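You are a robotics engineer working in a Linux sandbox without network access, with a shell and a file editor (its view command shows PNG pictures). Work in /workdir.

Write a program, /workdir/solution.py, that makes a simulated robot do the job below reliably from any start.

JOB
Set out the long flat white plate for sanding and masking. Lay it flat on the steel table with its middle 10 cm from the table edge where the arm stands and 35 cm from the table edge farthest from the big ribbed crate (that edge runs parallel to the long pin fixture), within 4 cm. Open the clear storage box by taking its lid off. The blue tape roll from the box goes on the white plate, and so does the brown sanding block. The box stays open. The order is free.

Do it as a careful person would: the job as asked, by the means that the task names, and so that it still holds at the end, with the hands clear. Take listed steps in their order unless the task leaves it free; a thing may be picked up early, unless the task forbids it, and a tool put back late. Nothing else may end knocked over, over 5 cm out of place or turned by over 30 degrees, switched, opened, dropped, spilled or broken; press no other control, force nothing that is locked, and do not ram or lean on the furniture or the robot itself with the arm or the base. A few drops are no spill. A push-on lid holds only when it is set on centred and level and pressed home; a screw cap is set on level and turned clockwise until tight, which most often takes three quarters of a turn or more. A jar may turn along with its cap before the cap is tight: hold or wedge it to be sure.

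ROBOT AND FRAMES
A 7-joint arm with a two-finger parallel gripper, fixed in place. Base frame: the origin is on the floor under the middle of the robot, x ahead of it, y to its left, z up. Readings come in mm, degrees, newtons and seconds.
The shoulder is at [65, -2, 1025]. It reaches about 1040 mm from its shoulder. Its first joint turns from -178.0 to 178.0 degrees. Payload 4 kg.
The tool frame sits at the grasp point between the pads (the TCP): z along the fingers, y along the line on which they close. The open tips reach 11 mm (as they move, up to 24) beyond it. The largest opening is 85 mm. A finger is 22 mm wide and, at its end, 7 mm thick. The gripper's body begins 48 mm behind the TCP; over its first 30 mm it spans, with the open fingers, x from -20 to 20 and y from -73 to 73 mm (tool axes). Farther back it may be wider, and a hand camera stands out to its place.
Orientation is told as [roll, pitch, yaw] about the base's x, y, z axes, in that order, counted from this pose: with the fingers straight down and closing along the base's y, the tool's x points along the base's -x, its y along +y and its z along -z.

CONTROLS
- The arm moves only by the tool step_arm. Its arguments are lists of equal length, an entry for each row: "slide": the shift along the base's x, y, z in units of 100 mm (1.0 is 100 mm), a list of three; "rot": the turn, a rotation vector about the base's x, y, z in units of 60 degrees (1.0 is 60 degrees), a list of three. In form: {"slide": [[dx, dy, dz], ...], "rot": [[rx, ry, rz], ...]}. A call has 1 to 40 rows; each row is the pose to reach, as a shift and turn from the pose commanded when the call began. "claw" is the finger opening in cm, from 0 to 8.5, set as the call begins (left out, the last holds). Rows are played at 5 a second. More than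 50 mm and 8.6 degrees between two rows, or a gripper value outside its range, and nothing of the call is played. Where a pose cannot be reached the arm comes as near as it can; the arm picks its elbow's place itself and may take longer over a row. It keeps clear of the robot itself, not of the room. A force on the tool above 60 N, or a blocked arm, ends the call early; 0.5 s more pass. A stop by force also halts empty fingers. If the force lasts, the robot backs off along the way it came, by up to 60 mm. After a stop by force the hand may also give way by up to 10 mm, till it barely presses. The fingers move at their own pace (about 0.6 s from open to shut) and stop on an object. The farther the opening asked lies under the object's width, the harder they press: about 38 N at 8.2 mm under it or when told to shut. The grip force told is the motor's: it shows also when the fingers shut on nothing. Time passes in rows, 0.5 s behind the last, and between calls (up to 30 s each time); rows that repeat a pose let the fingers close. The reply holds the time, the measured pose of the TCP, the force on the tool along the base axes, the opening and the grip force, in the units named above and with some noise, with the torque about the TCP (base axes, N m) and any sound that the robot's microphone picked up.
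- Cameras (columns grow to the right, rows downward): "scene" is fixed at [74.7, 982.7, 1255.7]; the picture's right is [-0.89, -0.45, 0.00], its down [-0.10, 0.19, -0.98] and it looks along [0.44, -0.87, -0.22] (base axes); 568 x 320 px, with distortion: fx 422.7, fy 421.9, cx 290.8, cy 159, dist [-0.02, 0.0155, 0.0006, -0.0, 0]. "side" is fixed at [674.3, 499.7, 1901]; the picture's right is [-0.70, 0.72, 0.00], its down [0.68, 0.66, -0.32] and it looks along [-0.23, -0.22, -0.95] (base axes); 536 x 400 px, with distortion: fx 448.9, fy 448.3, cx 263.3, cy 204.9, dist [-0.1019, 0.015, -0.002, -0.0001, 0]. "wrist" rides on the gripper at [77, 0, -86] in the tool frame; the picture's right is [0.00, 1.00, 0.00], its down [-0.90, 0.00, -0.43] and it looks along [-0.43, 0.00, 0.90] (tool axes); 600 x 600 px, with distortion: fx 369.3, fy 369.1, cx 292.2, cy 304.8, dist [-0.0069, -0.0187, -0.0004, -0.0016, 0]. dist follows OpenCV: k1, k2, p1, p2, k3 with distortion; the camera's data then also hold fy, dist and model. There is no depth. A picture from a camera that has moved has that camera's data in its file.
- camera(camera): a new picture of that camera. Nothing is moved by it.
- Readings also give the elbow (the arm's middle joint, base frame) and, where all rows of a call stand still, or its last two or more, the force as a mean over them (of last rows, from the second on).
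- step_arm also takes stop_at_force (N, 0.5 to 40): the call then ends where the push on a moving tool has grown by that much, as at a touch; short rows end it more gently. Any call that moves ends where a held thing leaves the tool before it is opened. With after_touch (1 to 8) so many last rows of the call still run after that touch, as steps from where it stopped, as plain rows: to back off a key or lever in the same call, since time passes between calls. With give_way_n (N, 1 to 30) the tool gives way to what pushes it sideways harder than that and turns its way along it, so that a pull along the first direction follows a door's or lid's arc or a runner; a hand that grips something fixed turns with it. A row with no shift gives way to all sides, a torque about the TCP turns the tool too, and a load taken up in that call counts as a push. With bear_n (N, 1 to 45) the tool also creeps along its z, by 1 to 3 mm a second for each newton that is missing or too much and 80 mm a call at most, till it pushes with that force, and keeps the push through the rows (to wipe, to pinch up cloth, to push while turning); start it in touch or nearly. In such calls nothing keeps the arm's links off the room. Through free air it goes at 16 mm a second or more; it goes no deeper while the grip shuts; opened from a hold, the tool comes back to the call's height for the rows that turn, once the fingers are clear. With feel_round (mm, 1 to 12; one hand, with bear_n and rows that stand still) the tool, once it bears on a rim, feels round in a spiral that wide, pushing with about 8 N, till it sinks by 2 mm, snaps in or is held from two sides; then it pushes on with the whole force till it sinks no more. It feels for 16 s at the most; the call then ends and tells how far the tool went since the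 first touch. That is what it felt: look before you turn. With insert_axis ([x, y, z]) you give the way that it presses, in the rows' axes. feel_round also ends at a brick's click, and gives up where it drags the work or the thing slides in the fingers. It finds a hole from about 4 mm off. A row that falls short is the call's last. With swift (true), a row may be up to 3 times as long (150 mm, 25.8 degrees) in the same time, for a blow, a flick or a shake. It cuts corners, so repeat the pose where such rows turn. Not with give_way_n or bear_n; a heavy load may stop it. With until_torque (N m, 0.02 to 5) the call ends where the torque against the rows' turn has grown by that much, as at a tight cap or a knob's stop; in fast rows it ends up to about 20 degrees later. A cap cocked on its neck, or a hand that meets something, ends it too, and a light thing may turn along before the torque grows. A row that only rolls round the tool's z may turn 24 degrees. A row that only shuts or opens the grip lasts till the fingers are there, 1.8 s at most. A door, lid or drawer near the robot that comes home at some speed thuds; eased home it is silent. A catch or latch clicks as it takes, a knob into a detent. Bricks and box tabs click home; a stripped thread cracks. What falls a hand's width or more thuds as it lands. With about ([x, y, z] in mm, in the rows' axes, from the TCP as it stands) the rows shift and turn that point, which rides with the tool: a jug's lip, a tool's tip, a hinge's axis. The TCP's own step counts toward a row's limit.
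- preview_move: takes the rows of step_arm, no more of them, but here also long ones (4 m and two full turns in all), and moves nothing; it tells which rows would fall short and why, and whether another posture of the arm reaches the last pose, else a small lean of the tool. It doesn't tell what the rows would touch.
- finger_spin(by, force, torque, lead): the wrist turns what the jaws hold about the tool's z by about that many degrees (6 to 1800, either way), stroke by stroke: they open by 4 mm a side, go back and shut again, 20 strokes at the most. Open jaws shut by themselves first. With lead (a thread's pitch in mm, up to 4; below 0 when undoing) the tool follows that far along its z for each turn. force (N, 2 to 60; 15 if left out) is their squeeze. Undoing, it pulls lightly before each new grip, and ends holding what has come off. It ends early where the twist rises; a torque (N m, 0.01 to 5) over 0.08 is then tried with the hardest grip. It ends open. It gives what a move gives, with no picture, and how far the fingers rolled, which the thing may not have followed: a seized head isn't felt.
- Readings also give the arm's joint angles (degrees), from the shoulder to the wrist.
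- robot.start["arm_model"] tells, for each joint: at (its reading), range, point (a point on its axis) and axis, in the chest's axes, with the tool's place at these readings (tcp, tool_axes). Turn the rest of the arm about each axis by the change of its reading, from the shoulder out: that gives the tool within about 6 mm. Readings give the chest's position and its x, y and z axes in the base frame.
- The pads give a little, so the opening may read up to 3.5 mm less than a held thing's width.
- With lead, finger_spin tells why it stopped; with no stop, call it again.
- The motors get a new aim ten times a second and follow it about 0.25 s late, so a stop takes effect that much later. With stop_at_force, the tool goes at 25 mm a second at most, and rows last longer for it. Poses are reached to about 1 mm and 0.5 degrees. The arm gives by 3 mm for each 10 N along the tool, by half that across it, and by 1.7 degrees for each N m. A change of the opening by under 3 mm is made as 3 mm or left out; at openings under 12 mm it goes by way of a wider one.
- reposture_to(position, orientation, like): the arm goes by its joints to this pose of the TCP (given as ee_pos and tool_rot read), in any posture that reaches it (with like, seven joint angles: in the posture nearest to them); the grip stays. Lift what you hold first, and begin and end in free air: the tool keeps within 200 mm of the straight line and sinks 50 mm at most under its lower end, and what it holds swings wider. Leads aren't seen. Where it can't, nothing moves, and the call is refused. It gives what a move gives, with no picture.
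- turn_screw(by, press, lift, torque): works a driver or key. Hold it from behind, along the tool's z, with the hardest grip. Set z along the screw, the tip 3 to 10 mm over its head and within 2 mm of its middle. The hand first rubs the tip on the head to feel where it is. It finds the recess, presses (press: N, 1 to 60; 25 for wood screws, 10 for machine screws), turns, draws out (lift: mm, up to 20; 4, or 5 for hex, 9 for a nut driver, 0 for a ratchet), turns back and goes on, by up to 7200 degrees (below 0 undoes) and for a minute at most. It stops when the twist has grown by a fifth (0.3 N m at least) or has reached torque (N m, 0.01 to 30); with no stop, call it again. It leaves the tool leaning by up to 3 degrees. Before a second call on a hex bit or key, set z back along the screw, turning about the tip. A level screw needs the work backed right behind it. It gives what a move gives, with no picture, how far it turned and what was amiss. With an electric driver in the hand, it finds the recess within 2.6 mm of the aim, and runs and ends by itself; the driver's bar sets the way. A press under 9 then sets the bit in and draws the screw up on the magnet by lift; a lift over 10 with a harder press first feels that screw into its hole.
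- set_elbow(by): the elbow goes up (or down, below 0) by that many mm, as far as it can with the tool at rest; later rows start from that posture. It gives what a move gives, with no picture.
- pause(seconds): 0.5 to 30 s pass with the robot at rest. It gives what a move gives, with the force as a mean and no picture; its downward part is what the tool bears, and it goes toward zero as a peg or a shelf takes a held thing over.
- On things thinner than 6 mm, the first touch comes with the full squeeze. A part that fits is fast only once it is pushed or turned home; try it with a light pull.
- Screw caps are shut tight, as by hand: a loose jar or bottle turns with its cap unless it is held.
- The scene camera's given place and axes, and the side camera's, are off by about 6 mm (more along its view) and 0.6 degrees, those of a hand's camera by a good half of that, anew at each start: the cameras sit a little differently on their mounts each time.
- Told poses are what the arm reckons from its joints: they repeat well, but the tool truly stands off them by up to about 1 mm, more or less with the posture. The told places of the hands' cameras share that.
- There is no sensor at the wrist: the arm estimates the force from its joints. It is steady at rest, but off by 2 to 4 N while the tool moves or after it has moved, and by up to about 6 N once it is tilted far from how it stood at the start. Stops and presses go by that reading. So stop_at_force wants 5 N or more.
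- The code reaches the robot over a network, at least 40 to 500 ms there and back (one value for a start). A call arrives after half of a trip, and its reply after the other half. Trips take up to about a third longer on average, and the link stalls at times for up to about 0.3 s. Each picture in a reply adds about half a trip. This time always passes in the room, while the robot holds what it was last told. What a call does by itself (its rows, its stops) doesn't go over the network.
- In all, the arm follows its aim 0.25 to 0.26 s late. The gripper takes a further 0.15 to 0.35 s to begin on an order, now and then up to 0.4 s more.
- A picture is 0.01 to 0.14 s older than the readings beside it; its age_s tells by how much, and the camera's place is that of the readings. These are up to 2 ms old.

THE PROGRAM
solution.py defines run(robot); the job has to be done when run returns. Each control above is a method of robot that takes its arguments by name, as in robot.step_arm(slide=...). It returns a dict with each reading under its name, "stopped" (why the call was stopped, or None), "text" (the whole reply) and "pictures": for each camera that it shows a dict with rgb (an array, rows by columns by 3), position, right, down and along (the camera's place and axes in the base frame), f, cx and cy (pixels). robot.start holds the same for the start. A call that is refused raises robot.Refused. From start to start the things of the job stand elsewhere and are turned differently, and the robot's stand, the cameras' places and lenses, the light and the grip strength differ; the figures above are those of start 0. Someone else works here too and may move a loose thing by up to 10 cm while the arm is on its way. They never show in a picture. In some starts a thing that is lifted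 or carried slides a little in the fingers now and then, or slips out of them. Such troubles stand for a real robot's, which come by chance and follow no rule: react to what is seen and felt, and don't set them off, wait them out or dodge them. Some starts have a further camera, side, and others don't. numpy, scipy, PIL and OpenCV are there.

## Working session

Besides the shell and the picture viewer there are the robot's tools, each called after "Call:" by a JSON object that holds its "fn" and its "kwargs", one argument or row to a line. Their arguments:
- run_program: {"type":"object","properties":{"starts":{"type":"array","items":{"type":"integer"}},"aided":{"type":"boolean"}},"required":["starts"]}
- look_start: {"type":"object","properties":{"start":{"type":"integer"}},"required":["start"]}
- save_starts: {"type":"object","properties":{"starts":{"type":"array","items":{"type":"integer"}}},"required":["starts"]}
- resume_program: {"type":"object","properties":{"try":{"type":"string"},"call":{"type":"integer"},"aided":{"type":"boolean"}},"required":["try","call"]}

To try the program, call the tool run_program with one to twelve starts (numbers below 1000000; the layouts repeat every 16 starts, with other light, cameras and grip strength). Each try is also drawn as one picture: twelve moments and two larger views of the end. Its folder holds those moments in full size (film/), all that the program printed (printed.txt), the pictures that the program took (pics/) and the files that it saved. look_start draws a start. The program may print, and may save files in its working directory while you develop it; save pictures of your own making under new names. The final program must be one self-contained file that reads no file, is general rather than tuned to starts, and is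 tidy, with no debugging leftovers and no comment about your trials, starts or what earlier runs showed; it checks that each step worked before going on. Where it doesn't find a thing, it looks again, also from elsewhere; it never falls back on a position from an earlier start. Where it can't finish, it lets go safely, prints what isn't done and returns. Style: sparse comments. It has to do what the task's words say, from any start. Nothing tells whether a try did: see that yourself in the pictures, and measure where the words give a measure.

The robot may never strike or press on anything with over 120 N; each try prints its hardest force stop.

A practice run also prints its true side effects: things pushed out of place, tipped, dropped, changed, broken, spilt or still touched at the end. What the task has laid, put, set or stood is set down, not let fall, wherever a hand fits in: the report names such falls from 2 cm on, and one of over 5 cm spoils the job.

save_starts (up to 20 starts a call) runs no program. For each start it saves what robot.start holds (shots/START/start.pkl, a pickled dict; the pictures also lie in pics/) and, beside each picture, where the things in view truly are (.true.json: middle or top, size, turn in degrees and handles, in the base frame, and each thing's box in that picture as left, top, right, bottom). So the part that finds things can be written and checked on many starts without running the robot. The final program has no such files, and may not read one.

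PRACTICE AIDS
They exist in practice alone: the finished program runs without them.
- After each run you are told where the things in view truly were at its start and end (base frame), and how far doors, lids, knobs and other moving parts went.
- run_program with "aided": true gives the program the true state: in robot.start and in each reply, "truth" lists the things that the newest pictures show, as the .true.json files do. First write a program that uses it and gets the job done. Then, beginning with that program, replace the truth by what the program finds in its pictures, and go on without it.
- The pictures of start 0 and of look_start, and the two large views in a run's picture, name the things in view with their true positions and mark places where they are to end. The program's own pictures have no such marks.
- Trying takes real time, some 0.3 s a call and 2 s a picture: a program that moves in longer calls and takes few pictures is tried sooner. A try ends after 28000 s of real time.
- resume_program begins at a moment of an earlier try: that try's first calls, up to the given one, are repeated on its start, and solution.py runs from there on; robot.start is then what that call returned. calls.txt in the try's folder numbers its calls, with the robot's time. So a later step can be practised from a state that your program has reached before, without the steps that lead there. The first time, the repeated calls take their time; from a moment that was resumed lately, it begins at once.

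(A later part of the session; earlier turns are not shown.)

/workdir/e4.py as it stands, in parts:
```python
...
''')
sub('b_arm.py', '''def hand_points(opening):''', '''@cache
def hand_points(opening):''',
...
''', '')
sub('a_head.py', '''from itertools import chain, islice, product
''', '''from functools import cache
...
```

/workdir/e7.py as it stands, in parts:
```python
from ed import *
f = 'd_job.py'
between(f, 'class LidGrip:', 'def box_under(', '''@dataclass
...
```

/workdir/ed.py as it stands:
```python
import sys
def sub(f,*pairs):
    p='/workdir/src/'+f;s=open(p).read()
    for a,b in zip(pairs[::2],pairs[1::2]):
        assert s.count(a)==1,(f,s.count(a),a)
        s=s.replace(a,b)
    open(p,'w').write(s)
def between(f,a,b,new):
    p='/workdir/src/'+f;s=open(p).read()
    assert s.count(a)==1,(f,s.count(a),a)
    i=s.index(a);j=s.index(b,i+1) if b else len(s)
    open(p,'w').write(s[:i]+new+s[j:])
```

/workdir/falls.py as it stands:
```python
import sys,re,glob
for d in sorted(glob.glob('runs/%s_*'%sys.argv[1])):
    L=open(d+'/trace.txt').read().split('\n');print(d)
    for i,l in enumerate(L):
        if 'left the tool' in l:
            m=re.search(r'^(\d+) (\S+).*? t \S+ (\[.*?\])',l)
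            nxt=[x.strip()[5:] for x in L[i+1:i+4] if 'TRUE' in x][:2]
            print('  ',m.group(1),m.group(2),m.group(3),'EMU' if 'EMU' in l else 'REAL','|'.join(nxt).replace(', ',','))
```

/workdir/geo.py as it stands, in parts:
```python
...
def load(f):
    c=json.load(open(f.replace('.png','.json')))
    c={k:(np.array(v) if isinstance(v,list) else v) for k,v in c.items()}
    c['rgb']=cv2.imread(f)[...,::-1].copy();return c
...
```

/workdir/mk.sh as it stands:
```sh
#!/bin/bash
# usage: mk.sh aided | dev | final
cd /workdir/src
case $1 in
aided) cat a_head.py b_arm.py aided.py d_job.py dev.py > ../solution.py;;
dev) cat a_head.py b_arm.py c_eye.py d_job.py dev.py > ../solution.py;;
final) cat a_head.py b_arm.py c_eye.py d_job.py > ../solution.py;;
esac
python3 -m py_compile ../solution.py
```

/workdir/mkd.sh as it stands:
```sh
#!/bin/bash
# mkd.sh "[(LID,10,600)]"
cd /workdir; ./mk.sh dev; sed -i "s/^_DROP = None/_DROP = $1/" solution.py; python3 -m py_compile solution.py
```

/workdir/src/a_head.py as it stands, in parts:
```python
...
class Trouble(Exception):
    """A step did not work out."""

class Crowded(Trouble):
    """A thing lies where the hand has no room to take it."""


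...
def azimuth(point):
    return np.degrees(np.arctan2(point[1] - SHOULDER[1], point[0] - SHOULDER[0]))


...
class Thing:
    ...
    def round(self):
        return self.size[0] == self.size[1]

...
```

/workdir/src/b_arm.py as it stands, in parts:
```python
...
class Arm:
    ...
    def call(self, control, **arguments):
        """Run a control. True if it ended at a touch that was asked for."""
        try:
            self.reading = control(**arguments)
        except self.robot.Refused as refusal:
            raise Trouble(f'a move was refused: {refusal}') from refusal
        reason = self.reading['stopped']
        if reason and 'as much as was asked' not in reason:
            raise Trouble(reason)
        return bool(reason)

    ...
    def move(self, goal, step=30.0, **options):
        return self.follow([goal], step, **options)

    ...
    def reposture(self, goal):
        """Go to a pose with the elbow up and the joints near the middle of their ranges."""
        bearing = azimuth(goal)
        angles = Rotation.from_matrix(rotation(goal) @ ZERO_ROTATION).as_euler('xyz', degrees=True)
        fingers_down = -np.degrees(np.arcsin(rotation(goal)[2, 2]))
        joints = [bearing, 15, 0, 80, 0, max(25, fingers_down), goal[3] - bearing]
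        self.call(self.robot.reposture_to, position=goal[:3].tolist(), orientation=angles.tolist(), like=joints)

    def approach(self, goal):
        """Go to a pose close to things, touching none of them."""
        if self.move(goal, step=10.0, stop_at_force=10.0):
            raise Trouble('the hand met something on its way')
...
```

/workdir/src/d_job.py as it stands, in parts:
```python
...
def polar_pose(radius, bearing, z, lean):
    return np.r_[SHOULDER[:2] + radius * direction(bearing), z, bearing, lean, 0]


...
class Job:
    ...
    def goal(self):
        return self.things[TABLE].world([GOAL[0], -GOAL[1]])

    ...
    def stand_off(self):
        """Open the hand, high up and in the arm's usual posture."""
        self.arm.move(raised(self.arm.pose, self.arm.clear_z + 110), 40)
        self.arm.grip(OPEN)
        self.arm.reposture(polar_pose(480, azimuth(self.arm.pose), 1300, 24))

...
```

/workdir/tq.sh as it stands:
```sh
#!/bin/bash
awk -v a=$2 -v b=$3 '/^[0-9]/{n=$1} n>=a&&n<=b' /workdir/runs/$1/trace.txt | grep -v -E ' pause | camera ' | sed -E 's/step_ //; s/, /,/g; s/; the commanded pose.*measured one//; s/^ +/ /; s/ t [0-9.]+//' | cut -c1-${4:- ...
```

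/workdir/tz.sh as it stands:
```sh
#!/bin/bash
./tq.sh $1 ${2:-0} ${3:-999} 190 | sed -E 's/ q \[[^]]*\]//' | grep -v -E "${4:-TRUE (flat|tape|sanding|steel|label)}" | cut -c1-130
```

```bash
cd /workdir && ls runs | tail -20; cat exp.py; for d in runs/034_*; do echo $d; cut -c1-260 $d/trace.txt | grep -v TRUE | head -20; done
```

```text
031_start3
031_start31
031_start6
032_start0
032_start1
032_start10
032_start16
032_start28
032_start3
032_start5
032_start6
033_start32
033_start33
033_start34
033_start35
033_start38
033_start39
033_start42
033_start44
034_start44
def run(robot):
    job = Job(robot); arm = job.arm
    arm.move(raised(arm.pose, 1210), 40)
    for args in [(480, azimuth(arm.pose), 1300, 24), (480, azimuth(arm.pose), 1300, 24), (480, 76, 1300, 24), (560, 66, 1330, 32), (480, 81, 1300, 24), (480, 90, 1300, 24), (480, 40, 1300, 24), (480, 81, 1300, 24)]:
        try:
            arm.reposture(polar_pose(*args)); print(args, 'ok', arm.reading['time'], arm.reading['joint angles'])
        except Trouble as t: print(args, t)
    print([j['range'] for j in robot.start['arm_model']['joints']] if 'joints' in robot.start['arm_model'] else robot.start['arm_model'])
runs/034_start44
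1  step_ 2 t 1.1 [117.0, 357.1, 1210.3] [0, 0, 0] F [-0.4, 0.8, -0.4] w 85.1 q [80, 8, 0, 68, 0, 104, 99]  
REFUSED  reposture_to it found no way there; nothing moved
REFUSED  reposture_to it found no way there; nothing moved
2  repos 0 t 7.5 [176.2, 466.0, 1300.5] [0, 24, -104] F [0.9, -0.1, 0.5] w 85.1 q [82, 10, 8, 52, -2, 94, 2]  
3  repos 0 t 9.3 [288.3, 511.9, 1330.0] [0, 32, -114] F [0.6, -0.2, -0.1] w 85.1 q [77, 18, 22, 40, -11, 91, 5]  
REFUSED  reposture_to it found no way there; nothing moved
REFUSED  reposture_to it found no way there; nothing moved
4  repos 0 t 12.1 [427.4, 307.9, 1300.2] [0, 24, -140] F [-0.8, 0.7, 1.0] w 85.1 q [47, 10, 10, 53, -3, 93, 2]  
REFUSED  reposture_to it found no way there; nothing moved
```

```bash
cd /workdir && python3 - <<'E'
import pickle,glob,numpy as np
for f in sorted(glob.glob('shots/*/start.pkl'),key=lambda s:int(s.split('/')[1])):
    s=pickle.load(open(f,'rb'))
    p=s['ee_pos'];print(f.split('/')[1],p,round(np.degrees(np.arctan2(p[1],p[0]-60))),round(np.hypot(p[0]-60,p[1])),[round(v) for v in s['joint angles']])
E
```

```text
0 [176.3, 332.6, 1168.4] 71 352 [71, 5, 0, 78, 0, 96, 110]
1 [367.8, -78.8, 1224.9] -14 318 [2, 2, 17, 72, -1, 106, -165]
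2 [375.5, 26.6, 1168.4] 5 317 [-62, 25, -102, 82, 25, 102, 144]
3 [369.0, -74.7, 1169.1] -14 318 [-129, -28, -71, 82, -27, 106, -128]
4 [205.1, 315.4, 1168.5] 65 347 [66, 5, 1, 79, 0, 96, 115]
5 [373.9, 41.9, 1168.2] 8 317 [109, -20, 75, 85, 20, 100, 148]
6 [404.7, 184.2, 1204.7] 28 391 [14, 13, -20, 64, 5, 104, 148]
7 [371.9, 56.5, 1168.2] 10 317 [-57, 24, -100, 82, 24, 102, 141]
8 [266.1, 264.8, 1169.1] 52 336 [51, 3, -1, 81, 0, 96, 128]
9 [357.7, 116.6, 1208.3] 21 320 [122, -12, 84, 76, 12, 105, 145]
10 [364.6, 92.5, 1168.4] 17 318 [-53, 18, -93, 82, 18, 99, 142]
11 [347.3, 145.4, 1251.1] 27 322 [15, 4, -13, 64, 1, 112, 152]
12 [273.5, 259.2, 1168.7] 51 336 [50, 3, 0, 81, 0, 96, 130]
13 [219.3, 305.7, 1168.3] 62 345 [62, 4, 0, 80, 0, 96, 118]
14 [371.8, -52.5, 1214.6] -10 316 [5, 1, 15, 74, 0, 105, -170]
15 [376.2, -11.4, 1168.5] -2 316 [106, -27, 70, 85, 26, 103, 148]
16 [146.8, 345.8, 1208.4] 76 357 [92, 7, 19, 70, -2, 104, 107]
17 [373.1, -51.9, 1168.4] -9 317 [-127, -32, -67, 82, -30, 108, -127]
18 [252.2, 279.0, 1207.7] 55 339 [60, 4, 5, 72, 0, 103, 125]
19 [376.0, 18.9, 1189.4] 3 317 [114, -28, 68, 81, 28, 108, 141]
20 [340.4, 161.2, 1260.6] 30 323 [25, 5, -6, 62, 1, 114, 150]
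21 [390.7, 242.2, 1168.3] 36 410 [32, 14, -6, 68, 2, 98, 142]
37 [243.3, 286.8, 1168.6] 57 340 [60, 4, 3, 80, 0, 96, 123]
100 [334.9, -172.3, 1192.8] -32 324 [-1, 1, 33, 78, -1, 100, -146]
101 [300.3, 227.4, 1240.7] 43 331 [43, 5, 0, 66, 0, 110, 137]
102 [166.0, 337.3, 1168.3] 73 354 [75, 6, 3, 78, 0, 96, 108]
103 [134.3, 351.7, 1168.3] 78 359 [78, 6, 0, 77, 0, 96, 102]
1004 [260.1, 271.4, 1168.2] 54 337 [53, 3, 0, 81, 0, 96, 127]
1005 [363.7, -97.6, 1188.8] -18 319 [0, 1, 18, 80, 0, 100, -161]
20006 [245.2, 285.1, 1168.2] 57 340 [57, 4, 0, 80, 0, 96, 123]
20007 [214.6, 308.8, 1193.3] 63 345 [64, 5, 1, 74, 0, 101, 117]
123456 [430.2, 161.9, 1197.3] 24 404 [5, 15, -28, 62, 7, 104, 150]
500008 [364.6, 279.2, 1168.0] 43 413 [41, 14, -1, 68, 0, 98, 137]
500009 [385.8, 250.5, 1197.8] 38 411 [35, 15, -3, 62, 1, 104, 142]
777777 [243.6, 286.8, 1196.2] 57 341 [62, 4, 6, 75, 0, 101, 123]
999999 [281.3, 249.2, 1167.9] 48 333 [48, 3, 0, 81, 0, 96, 132]
```

```bash
cd /workdir && python3 falls.py 033; python3 falls.py 030; ls runs/033_start38; cat runs/033_start38/printed.txt
```

```text
runs/033_start32
   33 transfer:983 [397.0, 444.6, 1000.5] EMU flat white plate (397.0,435.0,903.0) -147.0 0|sanding block (360.0,225.0,933.0) 180.0 4
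   54 transfer:983 [344.2, 500.7, 935.0] REAL flat white plate (349.0,492.0,903.0) -121.0 0
   99 lift_lid:1049 [524.8, 403.8, 1203.6] EMU storage box lid (623.0,506.0,971.0) 112.0 35
   151 transfer:982 [358.2, 226.2, 992.8] EMU sanding block (360.0,225.0,934.0) 179.0 3
runs/033_start33
   33 transfer:983 [414.1, 469.5, 1022.1] EMU flat white plate (452.0,426.0,932.0) -108.0 7
   101 lift_lid:1048 [526.7, 225.8, 1200.2] EMU storage box lid (626.0,235.0,1026.0) -173.0 0
   173 transfer:983 [373.0, 399.0, 990.5] EMU sanding block (361.0,377.0,939.0) -109.0 24
runs/033_start34
   33 transfer:983 [387.3, 503.5, 986.4] EMU flat white plate (414.0,483.0,932.0) -84.0 7
   60 transfer:983 [340.1, 548.4, 1017.1] REAL flat white plate (353.0,560.0,903.0) -54.0 0
   106 lift_lid:1050 [447.7, 668.9, 1100.9] EMU storage box lid (448.0,699.0,908.0) -153.0 0
   165 transfer:983 [364.6, 334.7, 991.6] EMU sanding block (359.0,303.0,934.0) 179.0 4
runs/033_start35
   33 transfer:983 [555.9, 317.2, 1065.6] EMU flat white plate (649.0,200.0,1038.0) -175.0 0
   78 lift_lid:1049 [526.2, 599.3, 1203.3] EMU storage box lid (520.0,628.0,912.0) -153.0 1
   137 transfer:983 [372.5, 375.0, 960.2] EMU sanding block (369.0,334.0,920.0) -138.0 2
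   139 <lambda>:1174 [372.3, 374.5, 972.8] REAL sanding block (370.0,333.0,919.0) -138.0 7
runs/033_start38
   33 transfer:983 [424.3, 389.7, 1000.5] EMU flat white plate (454.0,347.0,929.0) -127.0 7
   84 lift_lid:1049 [553.9, 565.8, 1202.6] EMU storage box lid (527.0,560.0,908.0) -174.0 0
   131 transfer:983 [342.0, 415.9, 960.9] EMU sanding block (353.0,365.0,921.0) -115.0 0
   133 <lambda>:1174 [342.1, 414.4, 975.9] REAL 
runs/033_start39
   33 transfer:983 [447.3, 400.2, 1070.4] EMU flat white plate (479.0,339.0,1038.0) -144.0 0
   54 transfer:983 [356.5, 569.0, 936.1] REAL flat white plate (374.0,536.0,903.0) -103.0 0
   99 lift_lid:1049 [518.3, 527.1, 1203.3] EMU storage box lid (605.0,453.0,992.0) -154.0 23
   177 transfer:983 [329.7, 433.1, 960.3] EMU sanding block (315.0,374.0,921.0) -132.0 0
   179 <lambda>:1174 [330.8, 430.6, 979.2] REAL sanding block (315.0,372.0,921.0) -132.0 0
runs/033_start42
   33 transfer:983 [539.3, 369.0, 1022.5] EMU flat white plate (541.0,368.0,903.0) -152.0 180|sanding block (478.0,156.0,933.0) -175.0 8
   79 lift_lid:1050 [556.1, 565.8, 1082.5] EMU storage box lid (621.0,543.0,908.0) 176.0 0
   126 transfer:983 [410.1, 425.8, 959.9] EMU sanding block (393.0,376.0,921.0) -117.0 0
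runs/033_start44
runs/030_start0
   33 transfer:986 [446.8, 390.4, 1066.8] EMU flat white plate (427.0,407.0,903.0) -148.0 0
runs/030_start1
   33 transfer:986 [439.1, 437.9, 1044.7] EMU flat white plate (438.0,437.0,931.0) -101.0 7
runs/030_start10
   33 transfer:986 [564.0, 333.5, 1067.2] EMU flat white plate (553.0,349.0,903.0) -145.0 0|sanding block (479.0,150.0,933.0) -179.0 6
runs/030_start14
   33 transfer:986 [471.4, 286.3, 1044.6] EMU flat white plate (467.0,289.0,927.0) -134.0 7
runs/030_start17
   33 transfer:986 [473.0, 398.5, 1070.6] EMU flat white plate (438.0,408.0,932.0) -100.0 173|sanding block (360.0,252.0,933.0) 180.0 5
runs/030_start2
   33 transfer:986 [499.4, 399.5, 1071.5] EMU flat white plate (433.0,449.0,934.0) -109.0 8|sanding block (361.0,300.0,933.0) 176.0 4
runs/030_start3
   33 transfer:986 [504.6, 382.7, 1066.2] EMU flat white plate (505.0,385.0,929.0) -138.0 8
runs/030_start5
   33 transfer:986 [441.6, 468.2, 977.7] EMU flat white plate (443.0,468.0,903.0) -108.0 0
runs/030_start6
   33 transfer:986 [436.1, 370.8, 1022.6] EMU flat white plate (436.0,369.0,928.0) -121.0 7
runs/030_start8
   33 transfer:986 [526.3, 311.7, 1053.3] EMU flat white plate (509.0,328.0,903.0) -140.0 0|sanding block (424.0,83.0,934.0) -166.0 5
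calls.txt
film
film.png
log.json
pics
printed.txt
solution.py
trace.txt
Interrupted: EMULATED the held thing left the tool
Interrupted: EMULATED the held thing left the tool
Interrupted: EMULATED the held thing left the tool
Done.
```

```bash
cd /workdir && ./tz.sh 033_start38 18 75 'TRUE (steel|label)'
```

```text
 FIND plate 1 621,121,1040 a-0 s0 b0 q0.83 err 1,1,-1 tilt 0 1.2s
19 close_in:944 8 [621.0,121.9,1100.7] [0,0,-180] F [-1.6,-0.2,1.7] w 85.2  
20 close_in:944 1 [621.2,120.8,1095.6] [0,0,-180] F [-1.6,1.0,0.0] w 85.2  
 FIND plate 1 621,120,1042 a-0 s0 b0 q0.79 err 1,0,1 tilt 0 0.5s
23 transfer:964 3 [621.3,120.4,1065.8] [0,0,-180] F [-0.4,-1.5,1.2] w 85.2  
24 transfer:965 7 [621.7,120.4,1046.4] [0,0,180] F [-0.8,-1.6,0.8] w 85.2 TOUCH 
25 transfer:971 1 [621.2,120.0,1049.7] [0,0,180] F [-0.1,-1.9,-2.6] w 85.2  
 FIND plate 1 621,119,1043 a-0 s0 b1 q0.77 err 1,-1,2 tilt 1 0.2s
28 transfer:977 3 [620.8,121.4,1050.3] [0,0,180] F [-2.3,-1.1,2.8] w 76.0  
 TRUE flat white plate (619.0,122.0,1038.0) -180.0 0
29 transfer:980 2 [622.0,120.3,1064.5] [0,0,180] F [-0.8,-0.8,-7.5] w 76.0  
 TRUE flat white plate (621.0,121.0,1052.0) -180.0 0
30 transfer:982 1 [621.9,120.3,1070.5] [0,0,180] F [-0.6,-0.4,-8.3] w 76.0  
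 TRUE flat white plate (620.0,121.0,1058.0) -180.0 0
33 transfer:983 21 [424.3,389.7,1000.5] [0,0,-117] F [0.1,-1.5,0.4] w 0.0 EMULATED the held thing left the tool 
 TRUE flat white plate (454.0,347.0,929.0) -127.0 7
34 release:1164 3 [424.3,389.7,1000.5] [0,0,-117] F [0.1,-1.5,0.4] w 0.0  
35 <lambda>:1174 7 [424.1,389.5,1046.0] [0,0,-117] F [-2.1,0.3,-2.7] w 0.0  
36 stand_off:1153 7 [376.0,338.6,1210.5] [0,0,-117] F [-1.9,0.9,-0.7] w 0.0  
37 stand_off:1154 3 [376.0,338.7,1210.4] [0,0,-117] F [-2.0,1.0,-0.7] w 85.2  
38 stand_off:1155 repos 0 [387.7,350.7,1300.6] [0,24,-133] F [-1.2,-0.1,-1.6] w 85.2  
39 seek:793 2 [388.1,350.4,1266.1] [0,18,-133] F [-1.4,0.6,0.4] w 85.2  
 FIND plate 1 455,350,932 a53 s-5 b-5 q0.94 err 1,3,-0 tilt 0 2.5s
42 seek:799 6 [463.8,259.8,1216.3] [0,18,-147] F [-1.4,0.5,-2.3] w 85.2  
45 seek:799 6 [365.3,370.1,1215.7] [0,18,-129] F [0.1,0.2,0.3] w 85.2  
 FIND plate 3 455,350,931 a53 s-5 b-4 q0.96 err 1,3,-0 tilt -0 1.0s
48 close_in:944 8 [453.7,354.6,1099.9] [4,-4,-127] F [-2.3,1.1,1.2] w 85.2  
49 close_in:944 12 [451.9,355.1,987.8] [4,-3,-127] F [0.3,0.4,0.8] w 85.2  
 FIND plate 1 455,348,933 a53 s-5 b-5 q0.99 err 1,1,1 tilt -0 0.5s
52 transfer:964 4 [455.0,351.0,956.7] [5,-4,-128] F [0.1,-0.1,1.4] w 85.2  
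53 transfer:965 7 [454.6,349.2,931.5] [5,-5,-127] F [-0.8,-0.8,0.6] w 85.2  
54 transfer:971 1 [454.8,349.2,938.3] [5,-5,-127] F [-1.9,-0.5,-3.5] w 85.2  
 FIND plate 1 455,348,932 a53 s-5 b-5 q0.79 err 1,1,-0 tilt 0 0.8s
57 transfer:977 3 [454.9,349.1,938.0] [5,-5,-127] F [-2.2,-0.6,0.0] w 76.0  
 TRUE sanding block (360.0,140.0,934.0) 180.0 2
58 transfer:980 2 [454.8,351.4,951.6] [4,-5,-127] F [0.8,-0.7,-7.3] w 76.0  
 TRUE flat white plate (454.0,350.0,942.0) -127.0 7
59 transfer:982 6 [454.8,351.1,1002.7] [4,-5,-127] F [-0.7,0.1,-7.0] w 76.0  
 TRUE flat white plate (454.0,349.0,994.0) -127.0 7
60 transfer:983 11 [340.6,505.0,934.0] [0,0,-90] F [-0.2,-0.9,-7.8] w 76.0  
 TRUE flat white plate (340.0,504.0,925.0) -90.0 2
61 transfer:984 10 [341.0,505.6,915.3] [0,0,-90] F [-1.0,-0.7,-5.5] w 76.0 TOUCH 
 TRUE flat white plate (340.0,505.0,906.0) -90.0 1
62 transfer:986 3 [340.9,505.5,915.3] [0,0,-90] F [-0.6,-0.7,-1.6] w 85.2  
 TRUE flat white plate (340.0,505.0,903.0) -90.0 0
63 transfer:990 3 [340.7,505.1,960.1] [0,0,-90] F [0.0,1.7,-2.6] w 85.2  
64 seek:793 6 [340.8,505.2,1099.9] [0,0,-90] F [-1.3,-0.7,-3.0] w 85.2  
65 seek:793 11 [314.7,458.7,1130.6] [0,18,-119] F [0.0,0.7,-1.3] w 85.2  
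 FIND plate 1 341,508,906 a90 s0 b0 q0.91 err 1,3,0 tilt 0 0.3s
68 seek:793 14 [571.3,111.5,1325.6] [0,22,-167] F [-1.6,-0.8,-1.7] w 85.2  
 FIND lid 1 644,127,1034 a96 s0 b0 q0.98 err 2,2,-0 tilt 0 0.3s
71 hook_lid:1016 repos 0 [508.1,113.0,1210.9] [44,0,-84] F [0.6,-0.1,-1.3] w 85.2  
74 hook_lid:1020 6 [508.5,112.7,1113.4] [44,0,-84] F [0.2,-0.3,0.9] w 56.4  
75 hook_lid:1021 5 [508.5,113.9,1072.8] [44,0,-84] F [-2.2,-0.1,-0.5] w 56.4  
```

```bash
cd /workdir && python3 falls.py 031; for d in runs/0*_start*; do [ -f $d/trace.txt ] && grep -H 'left the tool' $d/trace.txt | grep -v EMU | grep -v lambda | sed -E 's/runs\///; s/\/trace.txt//; s/ q \[[^]]*\].*//; s/step_ //; s/, /,/g; s/ F \[[^]]*\]//' ; done | cut -c1-140
```

```text
runs/031_start0
   55 lift_lid:1036 [533.2, 431.8, 1202.9] EMU storage box lid (675.0,432.0,999.0) -108.0 35
runs/031_start1
   55 lift_lid:1036 [488.3, 495.4, 1203.4] EMU storage box lid (620.0,493.0,971.0) -85.0 35
runs/031_start10
   55 lift_lid:1036 [593.0, 355.0, 1202.1] EMU storage box lid (706.0,365.0,997.0) -131.0 27
runs/031_start16
   55 lift_lid:1036 [521.6, 355.0, 1203.0] EMU storage box lid (571.0,503.0,981.0) -162.0 22
runs/031_start2
   55 lift_lid:1036 [489.2, 410.6, 1202.9] EMU storage box lid (599.0,419.0,1031.0) -176.0 3|label roll (677.0,205.0,960.0) -177.0 90
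runs/031_start23
   56 lift_lid:1037 [532.4, 615.1, 1111.9] EMU storage box lid (594.0,630.0,908.0) -169.0 0
runs/031_start28
   55 lift_lid:1036 [518.1, 423.8, 1203.4] EMU storage box lid (618.0,505.0,971.0) -94.0 35
runs/031_start3
   55 lift_lid:1036 [545.3, 425.8, 1203.4] EMU storage box lid (673.0,432.0,985.0) -95.0 33
runs/031_start31
   31 transfer:985 [530.6, 293.1, 1072.0] REAL flat white plate (558.0,257.0,1038.0) -165.0 0
   52 transfer:985 [494.8, 330.2, 1070.2] REAL flat white plate (522.0,296.0,1038.0) -155.0 0
   97 lift_lid:1036 [542.6, 545.3, 1202.9] EMU storage box lid (575.0,593.0,912.0) 178.0 2
runs/031_start6
   55 lift_lid:1036 [535.5, 431.7, 1201.0] EMU storage box lid (627.0,452.0,971.0) -115.0 35
011_start4:28 lay_plate:443 6 t 38.2 [620.8,54.9,1074.3] [0,0,180] w 63.7
011_start7:105 put_on_plate:529 19 t 197.0 [333.6,469.9,1010.7] [0,0,-109] w 6.4
012_start5:6 run:608 4 t 123.2 [567.3,561.9,941.7] [53,0,-80] w 0.0
013_start11:107 put_on_plate:528 19 t 204.1 [350.3,389.7,1011.9] [0,0,-103] w 10.8
013_start12:57 open_box:479 9 t 95.5 [521.5,644.9,1106.8] [54,0,-70] w 0.0
013_start9:53 open_box:474 7 t 89.1 [579.1,253.3,1185.7] [54,0,-84] w 0.0
014_start15:28 lay_plate:453 6 t 40.6 [620.6,193.9,1073.7] [0,0,180] w 65.5
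014_start25:29 lay_plate:454 20 t 51.4 [521.4,374.3,1073.8] [0,8,-149] w 4.8
016_start12:28 transfer:937 6 t 66.4 [620.4,214.7,1079.8] [0,2,-180] w 25.2
016_start12:48 transfer:938 26 t 94.5 [567.6,288.2,1081.1] [0,2,-162] w 21.9
016_start27:111 let_go:1054 36 t 307.6 [526.1,118.5,1047.0] [57,-2,-83] w 0.0
016_start4:28 transfer:937 3 t 62.5 [620.5,54.5,1070.4] [0,0,180] w 65.7
016_start4:117 transfer:937 7 t 231.1 [360.8,75.4,989.2] [0,0,-180] w 50.8
016_start7:99 transfer:938 20 t 224.9 [341.9,521.8,975.8] [0,0,-90] w 50.8
016_start9:77 transfer:938 24 t 167.8 [513.1,495.5,1073.8] [0,14,-118] w 15.7
020_start9:24  10 t 127.1 [661.1,262.6,1186.1] [39,0,-85] w 0.0
022_start13:53 transfer:965 20 t 120.5 [438.3,427.2,1069.3] [0,0,-122] w 65.5
022_start13:74 transfer:965 12 t 165.2 [342.6,553.5,950.8] [0,0,-90] w 25.5
022_start13:122 release:1116 36 t 270.4 [516.8,300.2,1153.6] [54,0,-83] w 0.0
023_start13:30 transfer:965 12 t 200.2 [341.9,551.6,952.0] [0,0,-90] w 25.5
023_start13:125 transfer:965 19 t 416.9 [343.2,478.1,977.1] [0,0,-90] w 51.1
024_start9:29 transfer:964 6 t 240.4 [343.3,600.2,974.0] [0,0,-90] w 25.6
026_start82:31 transfer:976 25 t 62.3 [514.7,381.2,1072.3] [0,8,-134] w 30.0
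031_start31:31 transfer:985 18 t 73.0 [530.6,293.1,1072.0] [0,2,-158] w 0.0
031_start31:52 transfer:985 16 t 103.3 [494.8,330.2,1070.2] [0,-2,-150] w 25.9
032_start16:51 lift_lid:1040 30 t 112.5 [554.2,204.2,1132.8] [54,0,-84] w 0.0
032_start16:139 transfer:983 13 t 289.7 [362.2,550.9,952.9] [0,16,-119] w 35.6
033_start32:54 transfer:983 8 t 110.4 [344.2,500.7,935.0] [0,0,-116] w 0.0
033_start34:60 transfer:983 13 t 125.7 [340.1,548.4,1017.1] [0,0,-55] w 20.8
033_start39:54 transfer:983 14 t 113.0 [356.5,569.0,936.1] [0,0,-97] w 0.0
```

```bash
cd /workdir && cat > e9.py <<'E'
from ed import *
sub('a_head.py','''class Crowded(Trouble):''','''class Refusal(Trouble):
    """The robot did not take on a move."""


class Crowded(Trouble):''')
sub('b_arm.py',"raise Trouble(f'a move was refused","raise Refusal(f'a move was refused",
'''        """Go to a pose with the elbow up and the joints near the middle of their ranges."""''',
'''        """Go to a pose, if possible with the elbow up and the joints near the middle of their ranges."""''',
'''        self.call(self.robot.reposture_to, position=goal[:3].tolist(), orientation=angles.tolist(), like=joints)
''','''        try:
            self.call(self.robot.reposture_to, position=goal[:3].tolist(), orientation=angles.tolist(), like=joints)
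        except Refusal:
            self.move(goal, 40)
''')
sub('d_job.py',"polar_pose(480, azimuth(self.arm.pose), 1300, 24)","polar_pose(480, np.clip(azimuth(self.arm.pose), -10, 66), 1300, 24)")
E
python3 e9.py && ./mkd.sh "[(LID,330,560)]" && awk 'length>120' src/[abcd]_*.py
```

```text
(no output)
```

Call:
{"fn": "run_program", "kwargs": {
  "starts": [44,38,42,23],
  "aided": true
}}

```text
start 44: the program ran to its end; ended at 317 s after 143 calls; force stops 0; side effects: none; picture: runs/035_start44/film.png
truly, at the start (base frame, mm): flat white plate middle [620.0, 215.0, 1038.0], turned 180.0 degrees; bare table strip top [370.0, 345.0, 900.0], turned 180.0 degrees; clear storage box middle [642.0, 220.0, 963.0], turned -174.0 degrees; tape roll middle [651.0, 328.0, 990.0], turned 180.0 degrees; sanding block middle [360.0, 235.0, 933.0], turned 180.0 degrees; steel parts dish middle [360.0, 235.0, 921.0], turned 180.0 degrees
truly, at the end (base frame, mm): flat white plate middle [342.0, 593.0, 903.0], turned -91.0 degrees; bare table strip top [370.0, 345.0, 900.0], turned 180.0 degrees; clear storage box middle [643.0, 220.0, 963.0], turned -174.0 degrees; tape roll middle [343.0, 649.0, 918.0], turned -176.0 degrees; sanding block middle [342.0, 518.0, 921.0], turned -91.0 degrees; steel parts dish middle [360.0, 235.0, 921.0], turned -180.0 degrees; storage box lid middle [570.0, 657.0, 908.0], turned -157.0 degrees; sealed pack of bushes middle [631.0, 327.0, 941.0], turned -174.0 degrees; sealed pack of bushes middle [643.0, 220.0, 947.0], turned -174.0 degrees
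Interrupted: EMULATED the held thing left the tool
Done.

start 38: the program ran to its end; ended at 339 s after 150 calls; force stops 0; side effects: none; picture: runs/035_start38/film.png
truly, at the start (base frame, mm): flat white plate middle [620.0, 120.0, 1038.0], turned 180.0 degrees; bare table strip top [370.0, 245.0, 900.0], turned 180.0 degrees; clear storage box middle [642.0, 125.0, 963.0], turned -174.0 degrees; tape roll middle [651.0, 233.0, 990.0], turned 180.0 degrees; sanding block middle [360.0, 140.0, 933.0], turned 180.0 degrees; steel parts dish middle [360.0, 140.0, 921.0], turned 180.0 degrees; storage box lid middle [642.0, 125.0, 1026.0], turned -174.0 degrees; label roll middle [676.0, 44.0, 960.0], turned -174.0 degrees
truly, at the end (base frame, mm): flat white plate middle [340.0, 506.0, 903.0], turned -90.0 degrees; bare table strip top [370.0, 245.0, 900.0], turned 180.0 degrees; clear storage box middle [643.0, 125.0, 963.0], turned -174.0 degrees; tape roll middle [339.0, 565.0, 918.0], turned -172.0 degrees; sanding block middle [341.0, 433.0, 921.0], turned -90.0 degrees; steel parts dish middle [360.0, 140.0, 921.0], turned 180.0 degrees; sealed pack of bushes middle [631.0, 231.0, 941.0], turned -174.0 degrees; storage box lid middle [644.0, 567.0, 908.0], turned -177.0 degrees
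Interrupted: EMULATED the held thing left the tool
Done.

start 42: the program ran to its end; ended at 380 s after 150 calls; force stops 0; side effects: none; picture: runs/035_start42/film.png
truly, at the start (base frame, mm): flat white plate middle [738.0, 130.0, 1038.0], turned 180.0 degrees; bare table strip top [420.0, 295.0, 900.0], turned 180.0 degrees; clear storage box middle [760.0, 135.0, 963.0], turned -174.0 degrees; tape roll middle [769.0, 243.0, 990.0], turned 180.0 degrees; sanding block middle [478.0, 150.0, 933.0], turned 180.0 degrees; steel parts dish middle [478.0, 150.0, 921.0], turned 180.0 degrees; storage box lid middle [760.0, 135.0, 1026.0], turned -174.0 degrees
truly, at the end (base frame, mm): flat white plate middle [393.0, 555.0, 903.0], turned -90.0 degrees; bare table strip top [420.0, 295.0, 900.0], turned 180.0 degrees; clear storage box middle [761.0, 134.0, 963.0], turned -174.0 degrees; tape roll middle [393.0, 615.0, 918.0], turned 178.0 degrees; sanding block middle [394.0, 482.0, 921.0], turned -90.0 degrees; storage box lid middle [650.0, 564.0, 908.0], turned 178.0 degrees; steel parts dish middle [478.0, 150.0, 921.0], turned -180.0 degrees
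Interrupted: EMULATED the held thing left the tool
Done.

start 23: the program ran to its end; ended at 359 s after 150 calls; force stops 0; side effects: none; picture: runs/035_start23/film.png
truly, at the start (base frame, mm): flat white plate middle [567.0, 180.0, 1038.0], turned 180.0 degrees; bare table strip top [370.0, 345.0, 900.0], turned 180.0 degrees; clear storage box middle [589.0, 185.0, 963.0], turned -174.0 degrees; tape roll middle [598.0, 293.0, 990.0], turned 180.0 degrees; sanding block middle [307.0, 200.0, 933.0], turned 180.0 degrees; steel parts dish middle [307.0, 200.0, 921.0], turned 180.0 degrees; storage box lid middle [589.0, 185.0, 1026.0], turned -174.0 degrees; sealed pack of bushes middle [578.0, 292.0, 941.0], turned -174.0 degrees; sealed pack of bushes middle [589.0, 185.0, 947.0], turned -174.0 degrees
truly, at the end (base frame, mm): flat white plate middle [339.0, 600.0, 903.0], turned -90.0 degrees; bare table strip top [370.0, 345.0, 900.0], turned 180.0 degrees; clear storage box middle [593.0, 185.0, 963.0], turned -174.0 degrees; tape roll middle [338.0, 657.0, 918.0], turned -169.0 degrees; sanding block middle [338.0, 525.0, 921.0], turned -90.0 degrees; steel parts dish middle [307.0, 200.0, 921.0], turned 180.0 degrees; sealed pack of bushes middle [581.0, 292.0, 941.0], turned -174.0 degrees; storage box lid middle [625.0, 638.0, 908.0], turned -165.0 degrees; sealed pack of bushes middle [593.0, 186.0, 947.0], turned -174.0 degrees
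Interrupted: EMULATED the held thing left the tool
Done.
```

```bash
cd /workdir && python3 falls.py 035; for s in 44 38 42 23; do echo == $s; awk '/left the tool/{f=1} f' runs/035_start$s/trace.txt | grep -E 'push|TRUE storage|FIND lid' | head -12 | sed -E 's/ q \[[^]]*\]//; s/, /,/g' | cut -c1-130; done
```

```text
runs/035_start23
   55 lift_lid:1056 [529.5, 601.5, 1203.0] EMU storage box lid (585.0,481.0,985.0) -157.0 21
runs/035_start38
   55 lift_lid:1056 [552.7, 553.7, 1201.9] EMU storage box lid (601.0,424.0,984.0) -157.0 21
runs/035_start42
   55 lift_lid:1056 [558.8, 553.1, 1201.8] EMU storage box lid (602.0,430.0,975.0) -164.0 20
runs/035_start44
   55 lift_lid:1056 [509.4, 633.0, 1202.8] EMU storage box lid (489.0,626.0,912.0) -164.0 1
== 44
      TRUE storage box lid (489.0,626.0,912.0) -164.0 1
      FIND lid 1 489,623,918 a106 s0 b0 q0.83 err 0,-3,-3 tilt -1 6.9s
64 push:1098 step_ 1 t 150.2 [508.1,541.8,1282.1] [0,42,-130] F [-0.1,-1.0,0.0] w 85.1  
65 push:1099 step_ 3 t 152.3 [508.1,541.8,1282.2] [0,42,-130] F [-0.2,-1.0,0.1] w 0.0  
66 push:1100 step_ 11 t 155.3 [352.4,582.4,1099.3] [0,8,-116] F [-0.4,0.8,0.1] w 0.0  
67 push:1100 step_ 17 t 162.7 [353.7,582.2,934.6] [0,8,-117] F [-0.3,-1.1,-0.2] w 0.0  
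68 push:1102 step_ 20 t 167.4 [446.3,608.4,934.3] [0,8,-117] F [0.2,-0.8,0.3] w 0.0  
      TRUE storage box lid (560.0,662.0,908.0) -157.0 0
69 push:1105 step_ 2 t 168.7 [437.4,606.4,974.1] [0,8,-117] F [-0.5,-0.4,-0.1] w 0.0  
      FIND lid 1 561,660,915 a114 s0 b0 q0.93 err 1,-2,-2 tilt 0 1.3s
76 push:1098 step_ 1 t 181.4 [510.6,560.3,1194.2] [0,30,-129] F [0.0,-0.7,0.3] w 85.1  
77 push:1099 step_ 3 t 183.5 [510.6,560.2,1194.2] [0,30,-129] F [0.0,-0.7,0.3] w 0.0  
== 38
      TRUE storage box lid (601.0,424.0,984.0) -157.0 21
      FIND lid 1 601,430,993 a116 s-19 b9 q0.78 err 0,3,1 tilt -0 45.3s
      FIND lid 3 601,430,994 a116 s-19 b9 q0.84 err 0,3,2 tilt -0 1.5s
      TRUE storage box lid (603.0,426.0,986.0) -158.0 22
      TRUE storage box lid (609.0,448.0,1021.0) -164.0 41
      TRUE storage box lid (550.0,442.0,1129.0) -151.0 38
      TRUE storage box lid (647.0,569.0,1129.0) -176.0 38
      TRUE storage box lid (647.0,569.0,1001.0) -176.0 38
      TRUE storage box lid (647.0,569.0,975.0) -177.0 37
      TRUE storage box lid (643.0,568.0,968.0) -177.0 33
      TRUE storage box lid (643.0,567.0,919.0) -177.0 5
      TRUE storage box lid (645.0,567.0,917.0) -177.0 4
== 42
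      TRUE storage box lid (602.0,430.0,975.0) -164.0 20
      FIND lid 1 603,432,986 a106 s-20 b-2 q0.77 err 2,-1,3 tilt -0 44.8s
      FIND lid 3 603,434,986 a106 s-20 b-1 q0.81 err 2,1,3 tilt 0 35.8s
      TRUE storage box lid (606.0,433.0,978.0) -165.0 21
      TRUE storage box lid (619.0,451.0,1033.0) 178.0 42
      TRUE storage box lid (556.0,456.0,1129.0) -168.0 38
      TRUE storage box lid (649.0,562.0,1131.0) 177.0 38
      TRUE storage box lid (648.0,561.0,1003.0) 176.0 38
      TRUE storage box lid (650.0,563.0,976.0) 177.0 37
      TRUE storage box lid (646.0,563.0,969.0) 178.0 33
      TRUE storage box lid (649.0,565.0,919.0) 178.0 6
      TRUE storage box lid (650.0,564.0,908.0) 178.0 0
== 23
      TRUE storage box lid (585.0,481.0,985.0) -157.0 21
      FIND lid 1 584,485,994 a116 s-19 b10 q0.75 err -1,1,1 tilt 0 46.8s
      FIND lid 3 584,485,994 a116 s-19 b10 q0.81 err -2,1,1 tilt 0 36.9s
      TRUE storage box lid (586.0,483.0,986.0) -157.0 22
      TRUE storage box lid (590.0,507.0,1018.0) -161.0 42
      TRUE storage box lid (530.0,502.0,1130.0) -147.0 38
      TRUE storage box lid (625.0,640.0,1130.0) -162.0 37
      TRUE storage box lid (625.0,640.0,1001.0) -163.0 38
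      TRUE storage box lid (626.0,639.0,978.0) -165.0 36
      TRUE storage box lid (621.0,638.0,970.0) -165.0 34
      TRUE storage box lid (623.0,638.0,918.0) -165.0 5
      TRUE storage box lid (625.0,638.0,917.0) -165.0 4
```

```bash
cd /workdir && head -3 runs/033_start38/trace.txt | grep drops;  grep drops runs/033_start38/trace.txt runs/033_start42/trace.txt runs/035_start38/trace.txt runs/035_start42/trace.txt; ./mkd.sh "[(LID,540,600)]"
```

```text
runs/033_start38/trace.txt:drops {'plate': 302, 'lid': 532, 'sanding block': 294}
runs/033_start42/trace.txt:drops {'plate': 275, 'lid': 594, 'sanding block': 301}
runs/035_start38/trace.txt:drops {'lid': 457}
runs/035_start42/trace.txt:drops {'lid': 443}
```

Call:
{"fn": "run_program", "kwargs": {
  "starts": [38,42],
  "aided": true
}}

```text
start 38: the program ran to its end; ended at 237 s after 120 calls; force stops 0; side effects: none; picture: runs/036_start38/film.png
truly, at the start (base frame, mm): flat white plate middle [620.0, 120.0, 1038.0], turned 180.0 degrees; bare table strip top [370.0, 245.0, 900.0], turned 180.0 degrees; clear storage box middle [642.0, 125.0, 963.0], turned -174.0 degrees; tape roll middle [651.0, 233.0, 990.0], turned 180.0 degrees; sanding block middle [360.0, 140.0, 933.0], turned 180.0 degrees; steel parts dish middle [360.0, 140.0, 921.0], turned 180.0 degrees; storage box lid middle [642.0, 125.0, 1026.0], turned -174.0 degrees; label roll middle [676.0, 44.0, 960.0], turned -174.0 degrees
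truly, at the end (base frame, mm): flat white plate middle [341.0, 505.0, 903.0], turned -90.0 degrees; bare table strip top [370.0, 245.0, 900.0], turned 180.0 degrees; clear storage box middle [643.0, 125.0, 963.0], turned -174.0 degrees; tape roll middle [340.0, 565.0, 918.0], turned -171.0 degrees; sanding block middle [341.0, 432.0, 921.0], turned -90.0 degrees; steel parts dish middle [360.0, 140.0, 921.0], turned -180.0 degrees; storage box lid middle [545.0, 506.0, 908.0], turned 172.0 degrees; sealed pack of bushes middle [631.0, 231.0, 941.0], turned -174.0 degrees
Interrupted: EMULATED the held thing left the tool
Done.

start 42: the program ran to its end; ended at 301 s after 144 calls; force stops 0; side effects: none; picture: runs/036_start42/film.png
truly, at the start (base frame, mm): flat white plate middle [738.0, 130.0, 1038.0], turned 180.0 degrees; bare table strip top [420.0, 295.0, 900.0], turned 180.0 degrees; clear storage box middle [760.0, 135.0, 963.0], turned -174.0 degrees; tape roll middle [769.0, 243.0, 990.0], turned 180.0 degrees; sanding block middle [478.0, 150.0, 933.0], turned 180.0 degrees; steel parts dish middle [478.0, 150.0, 921.0], turned 180.0 degrees; storage box lid middle [760.0, 135.0, 1026.0], turned -174.0 degrees
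truly, at the end (base frame, mm): flat white plate middle [393.0, 555.0, 903.0], turned -90.0 degrees; bare table strip top [420.0, 295.0, 900.0], turned 180.0 degrees; clear storage box middle [762.0, 135.0, 963.0], turned -174.0 degrees; tape roll middle [394.0, 614.0, 918.0], turned -176.0 degrees; sanding block middle [394.0, 482.0, 921.0], turned -90.0 degrees; steel parts dish middle [478.0, 150.0, 921.0], turned -180.0 degrees; storage box lid middle [606.0, 650.0, 908.0], turned -162.0 degrees
Interrupted: EMULATED the held thing left the tool
Done.
```

```bash
cd /workdir && python3 falls.py 036
```

```text
runs/036_start38
   56 lift_lid:1057 [554.8, 566.3, 1099.1] EMU storage box lid (545.0,506.0,908.0) 172.0 0
runs/036_start42
   56 lift_lid:1057 [557.2, 564.7, 1099.7] EMU storage box lid (553.0,616.0,912.0) -169.0 1
```

```bash
cd /workdir && ./tz.sh 033_start34 33 70 'TRUE (steel|label)' | grep -v -E 'seek|stand_off|lambda'; grep -E 'TRUE (clear|steel)' runs/033_start34/trace.txt | head -3
```

```text
33 transfer:983 27 [387.3,503.5,986.4] [0,8,-76] F [0.7,0.3,-0.3] w 0.0 EMULATED the held thing left the tool 
 TRUE flat white plate (414.0,483.0,932.0) -84.0 7
34 release:1164 3 [387.3,503.4,986.4] [0,8,-76] F [0.7,0.3,-0.2] w 0.0  
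 FIND plate 1 414,484,928 a96 s-6 b3 q0.92 err -1,0,-7 tilt -1 3.6s
 FIND plate 3 413,484,933 a96 s-7 b3 q0.95 err -1,1,-2 tilt 0 0.9s
48 close_in:944 14 [380.8,442.7,1100.1] [-3,-7,-84] F [-1.3,0.2,-0.3] w 85.3  
49 close_in:944 13 [415.1,490.3,986.8] [-2,-7,-84] F [-0.1,0.7,0.1] w 84.8  
 FIND plate 1 413,484,934 a96 s-7 b2 q0.98 err -1,1,-1 tilt 0 0.5s
52 transfer:964 3 [413.9,487.4,957.8] [-2,-7,-84] F [-0.8,-0.8,0.3] w 84.8  
53 transfer:965 7 [413.5,484.8,933.4] [-2,-7,-84] F [-1.7,-0.6,0.2] w 84.8  
54 transfer:971 1 [413.2,484.4,939.9] [-2,-7,-84] F [-0.9,-1.0,0.1] w 85.3  
 FIND plate 1 414,484,934 a95 s-7 b1 q0.82 err -0,1,-1 tilt -0 1.1s
57 transfer:977 3 [413.8,485.0,939.5] [-2,-7,-84] F [-1.7,0.4,-0.3] w 75.9  
 TRUE sanding block (360.0,302.0,934.0) 180.0 4
58 transfer:980 2 [413.7,486.8,954.6] [-2,-7,-84] F [-0.2,0.3,-4.7] w 75.9  
 TRUE flat white plate (414.0,486.0,946.0) -84.0 7
59 transfer:982 7 [413.9,486.7,1012.2] [-2,-7,-84] F [-1.3,0.4,-7.2] w 75.9  
 TRUE flat white plate (414.0,485.0,997.0) -84.0 7
60 transfer:983 13 [340.1,548.4,1017.1] [0,0,-55] F [-1.4,0.1,-0.3] w 20.8 stopped in row 10: the held thing left the tool; the co
 TRUE flat white plate (353.0,560.0,903.0) -54.0 0
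61 release:1164 3 [340.2,548.3,1017.1] [0,0,-55] F [-1.5,0.2,0.1] w 0.0  
 FIND plate 1 352,560,904 a126 s0 b0 q0.90 err -1,0,-2 tilt 0 2.0s
69 close_in:944 17 [338.6,534.3,1100.4] [0,0,-54] F [-0.7,-0.4,-0.9] w 85.3  
70 close_in:944 15 [352.1,559.8,958.8] [0,0,-54] F [-0.8,0.5,0.0] w 85.3  
      TRUE clear storage box (642.0, 287.0, 963.0) -174.0 0
      TRUE steel parts dish (360.0, 302.0, 921.0) 180.0 0
```

```bash
cd /workdir && cp -r src src_old4 && ./mk.sh final && wc solution.py && (python3 -m pyflakes solution.py 2>&1 | head) ; python3 - <<'E'
import re,ast,collections
s=open('/workdir/solution.py').read()
t=ast.parse(s)
names=collections.Counter(re.findall(r'[A-Za-z_][A-Za-z_0-9]*',s))
defs=[n.name for n in ast.walk(t) if isinstance(n,(ast.FunctionDef,ast.ClassDef))]+[x.id for n in t.body if isinstance(n,ast.Assign) for tt in n.targets for x in ast.walk(tt) if isinstance(x,ast.Name)]+[a.name for n in t.body if isinstance(n,(ast.Import,ast.ImportFrom)) for a in n.names]
print([d for d in defs if names[d]<2])
E
grep -n -B2 -A1 -E '^(CAMERA_AXES|SURVEY) =' solution.py
```

```text
 1219  7053 58081 solution.py
python3.13: No module named pyflakes
['__post_init__', 'numpy']
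312-
313-
314:CAMERA_AXES = np.array([[0, 1, 0], [-0.9028, 0, -0.43], [-0.43, 0, 0.9028]])  # right, down, along
315-# Edges of the open right pad in the tool frame: start, end, and the way from dark to light.
--
669-            break
670-    return best
671:SURVEY = ((560, 66, 1330, 32), (560, 30, 1330, 32), (480, 5, 1340, 32), (380, 35, 1270, 20))
672-WIDER_SURVEY = ((480, -25, 1340, 32), (620, 12, 1250, 48), (620, 48, 1250, 48), (420, 80, 1300, 24))
```

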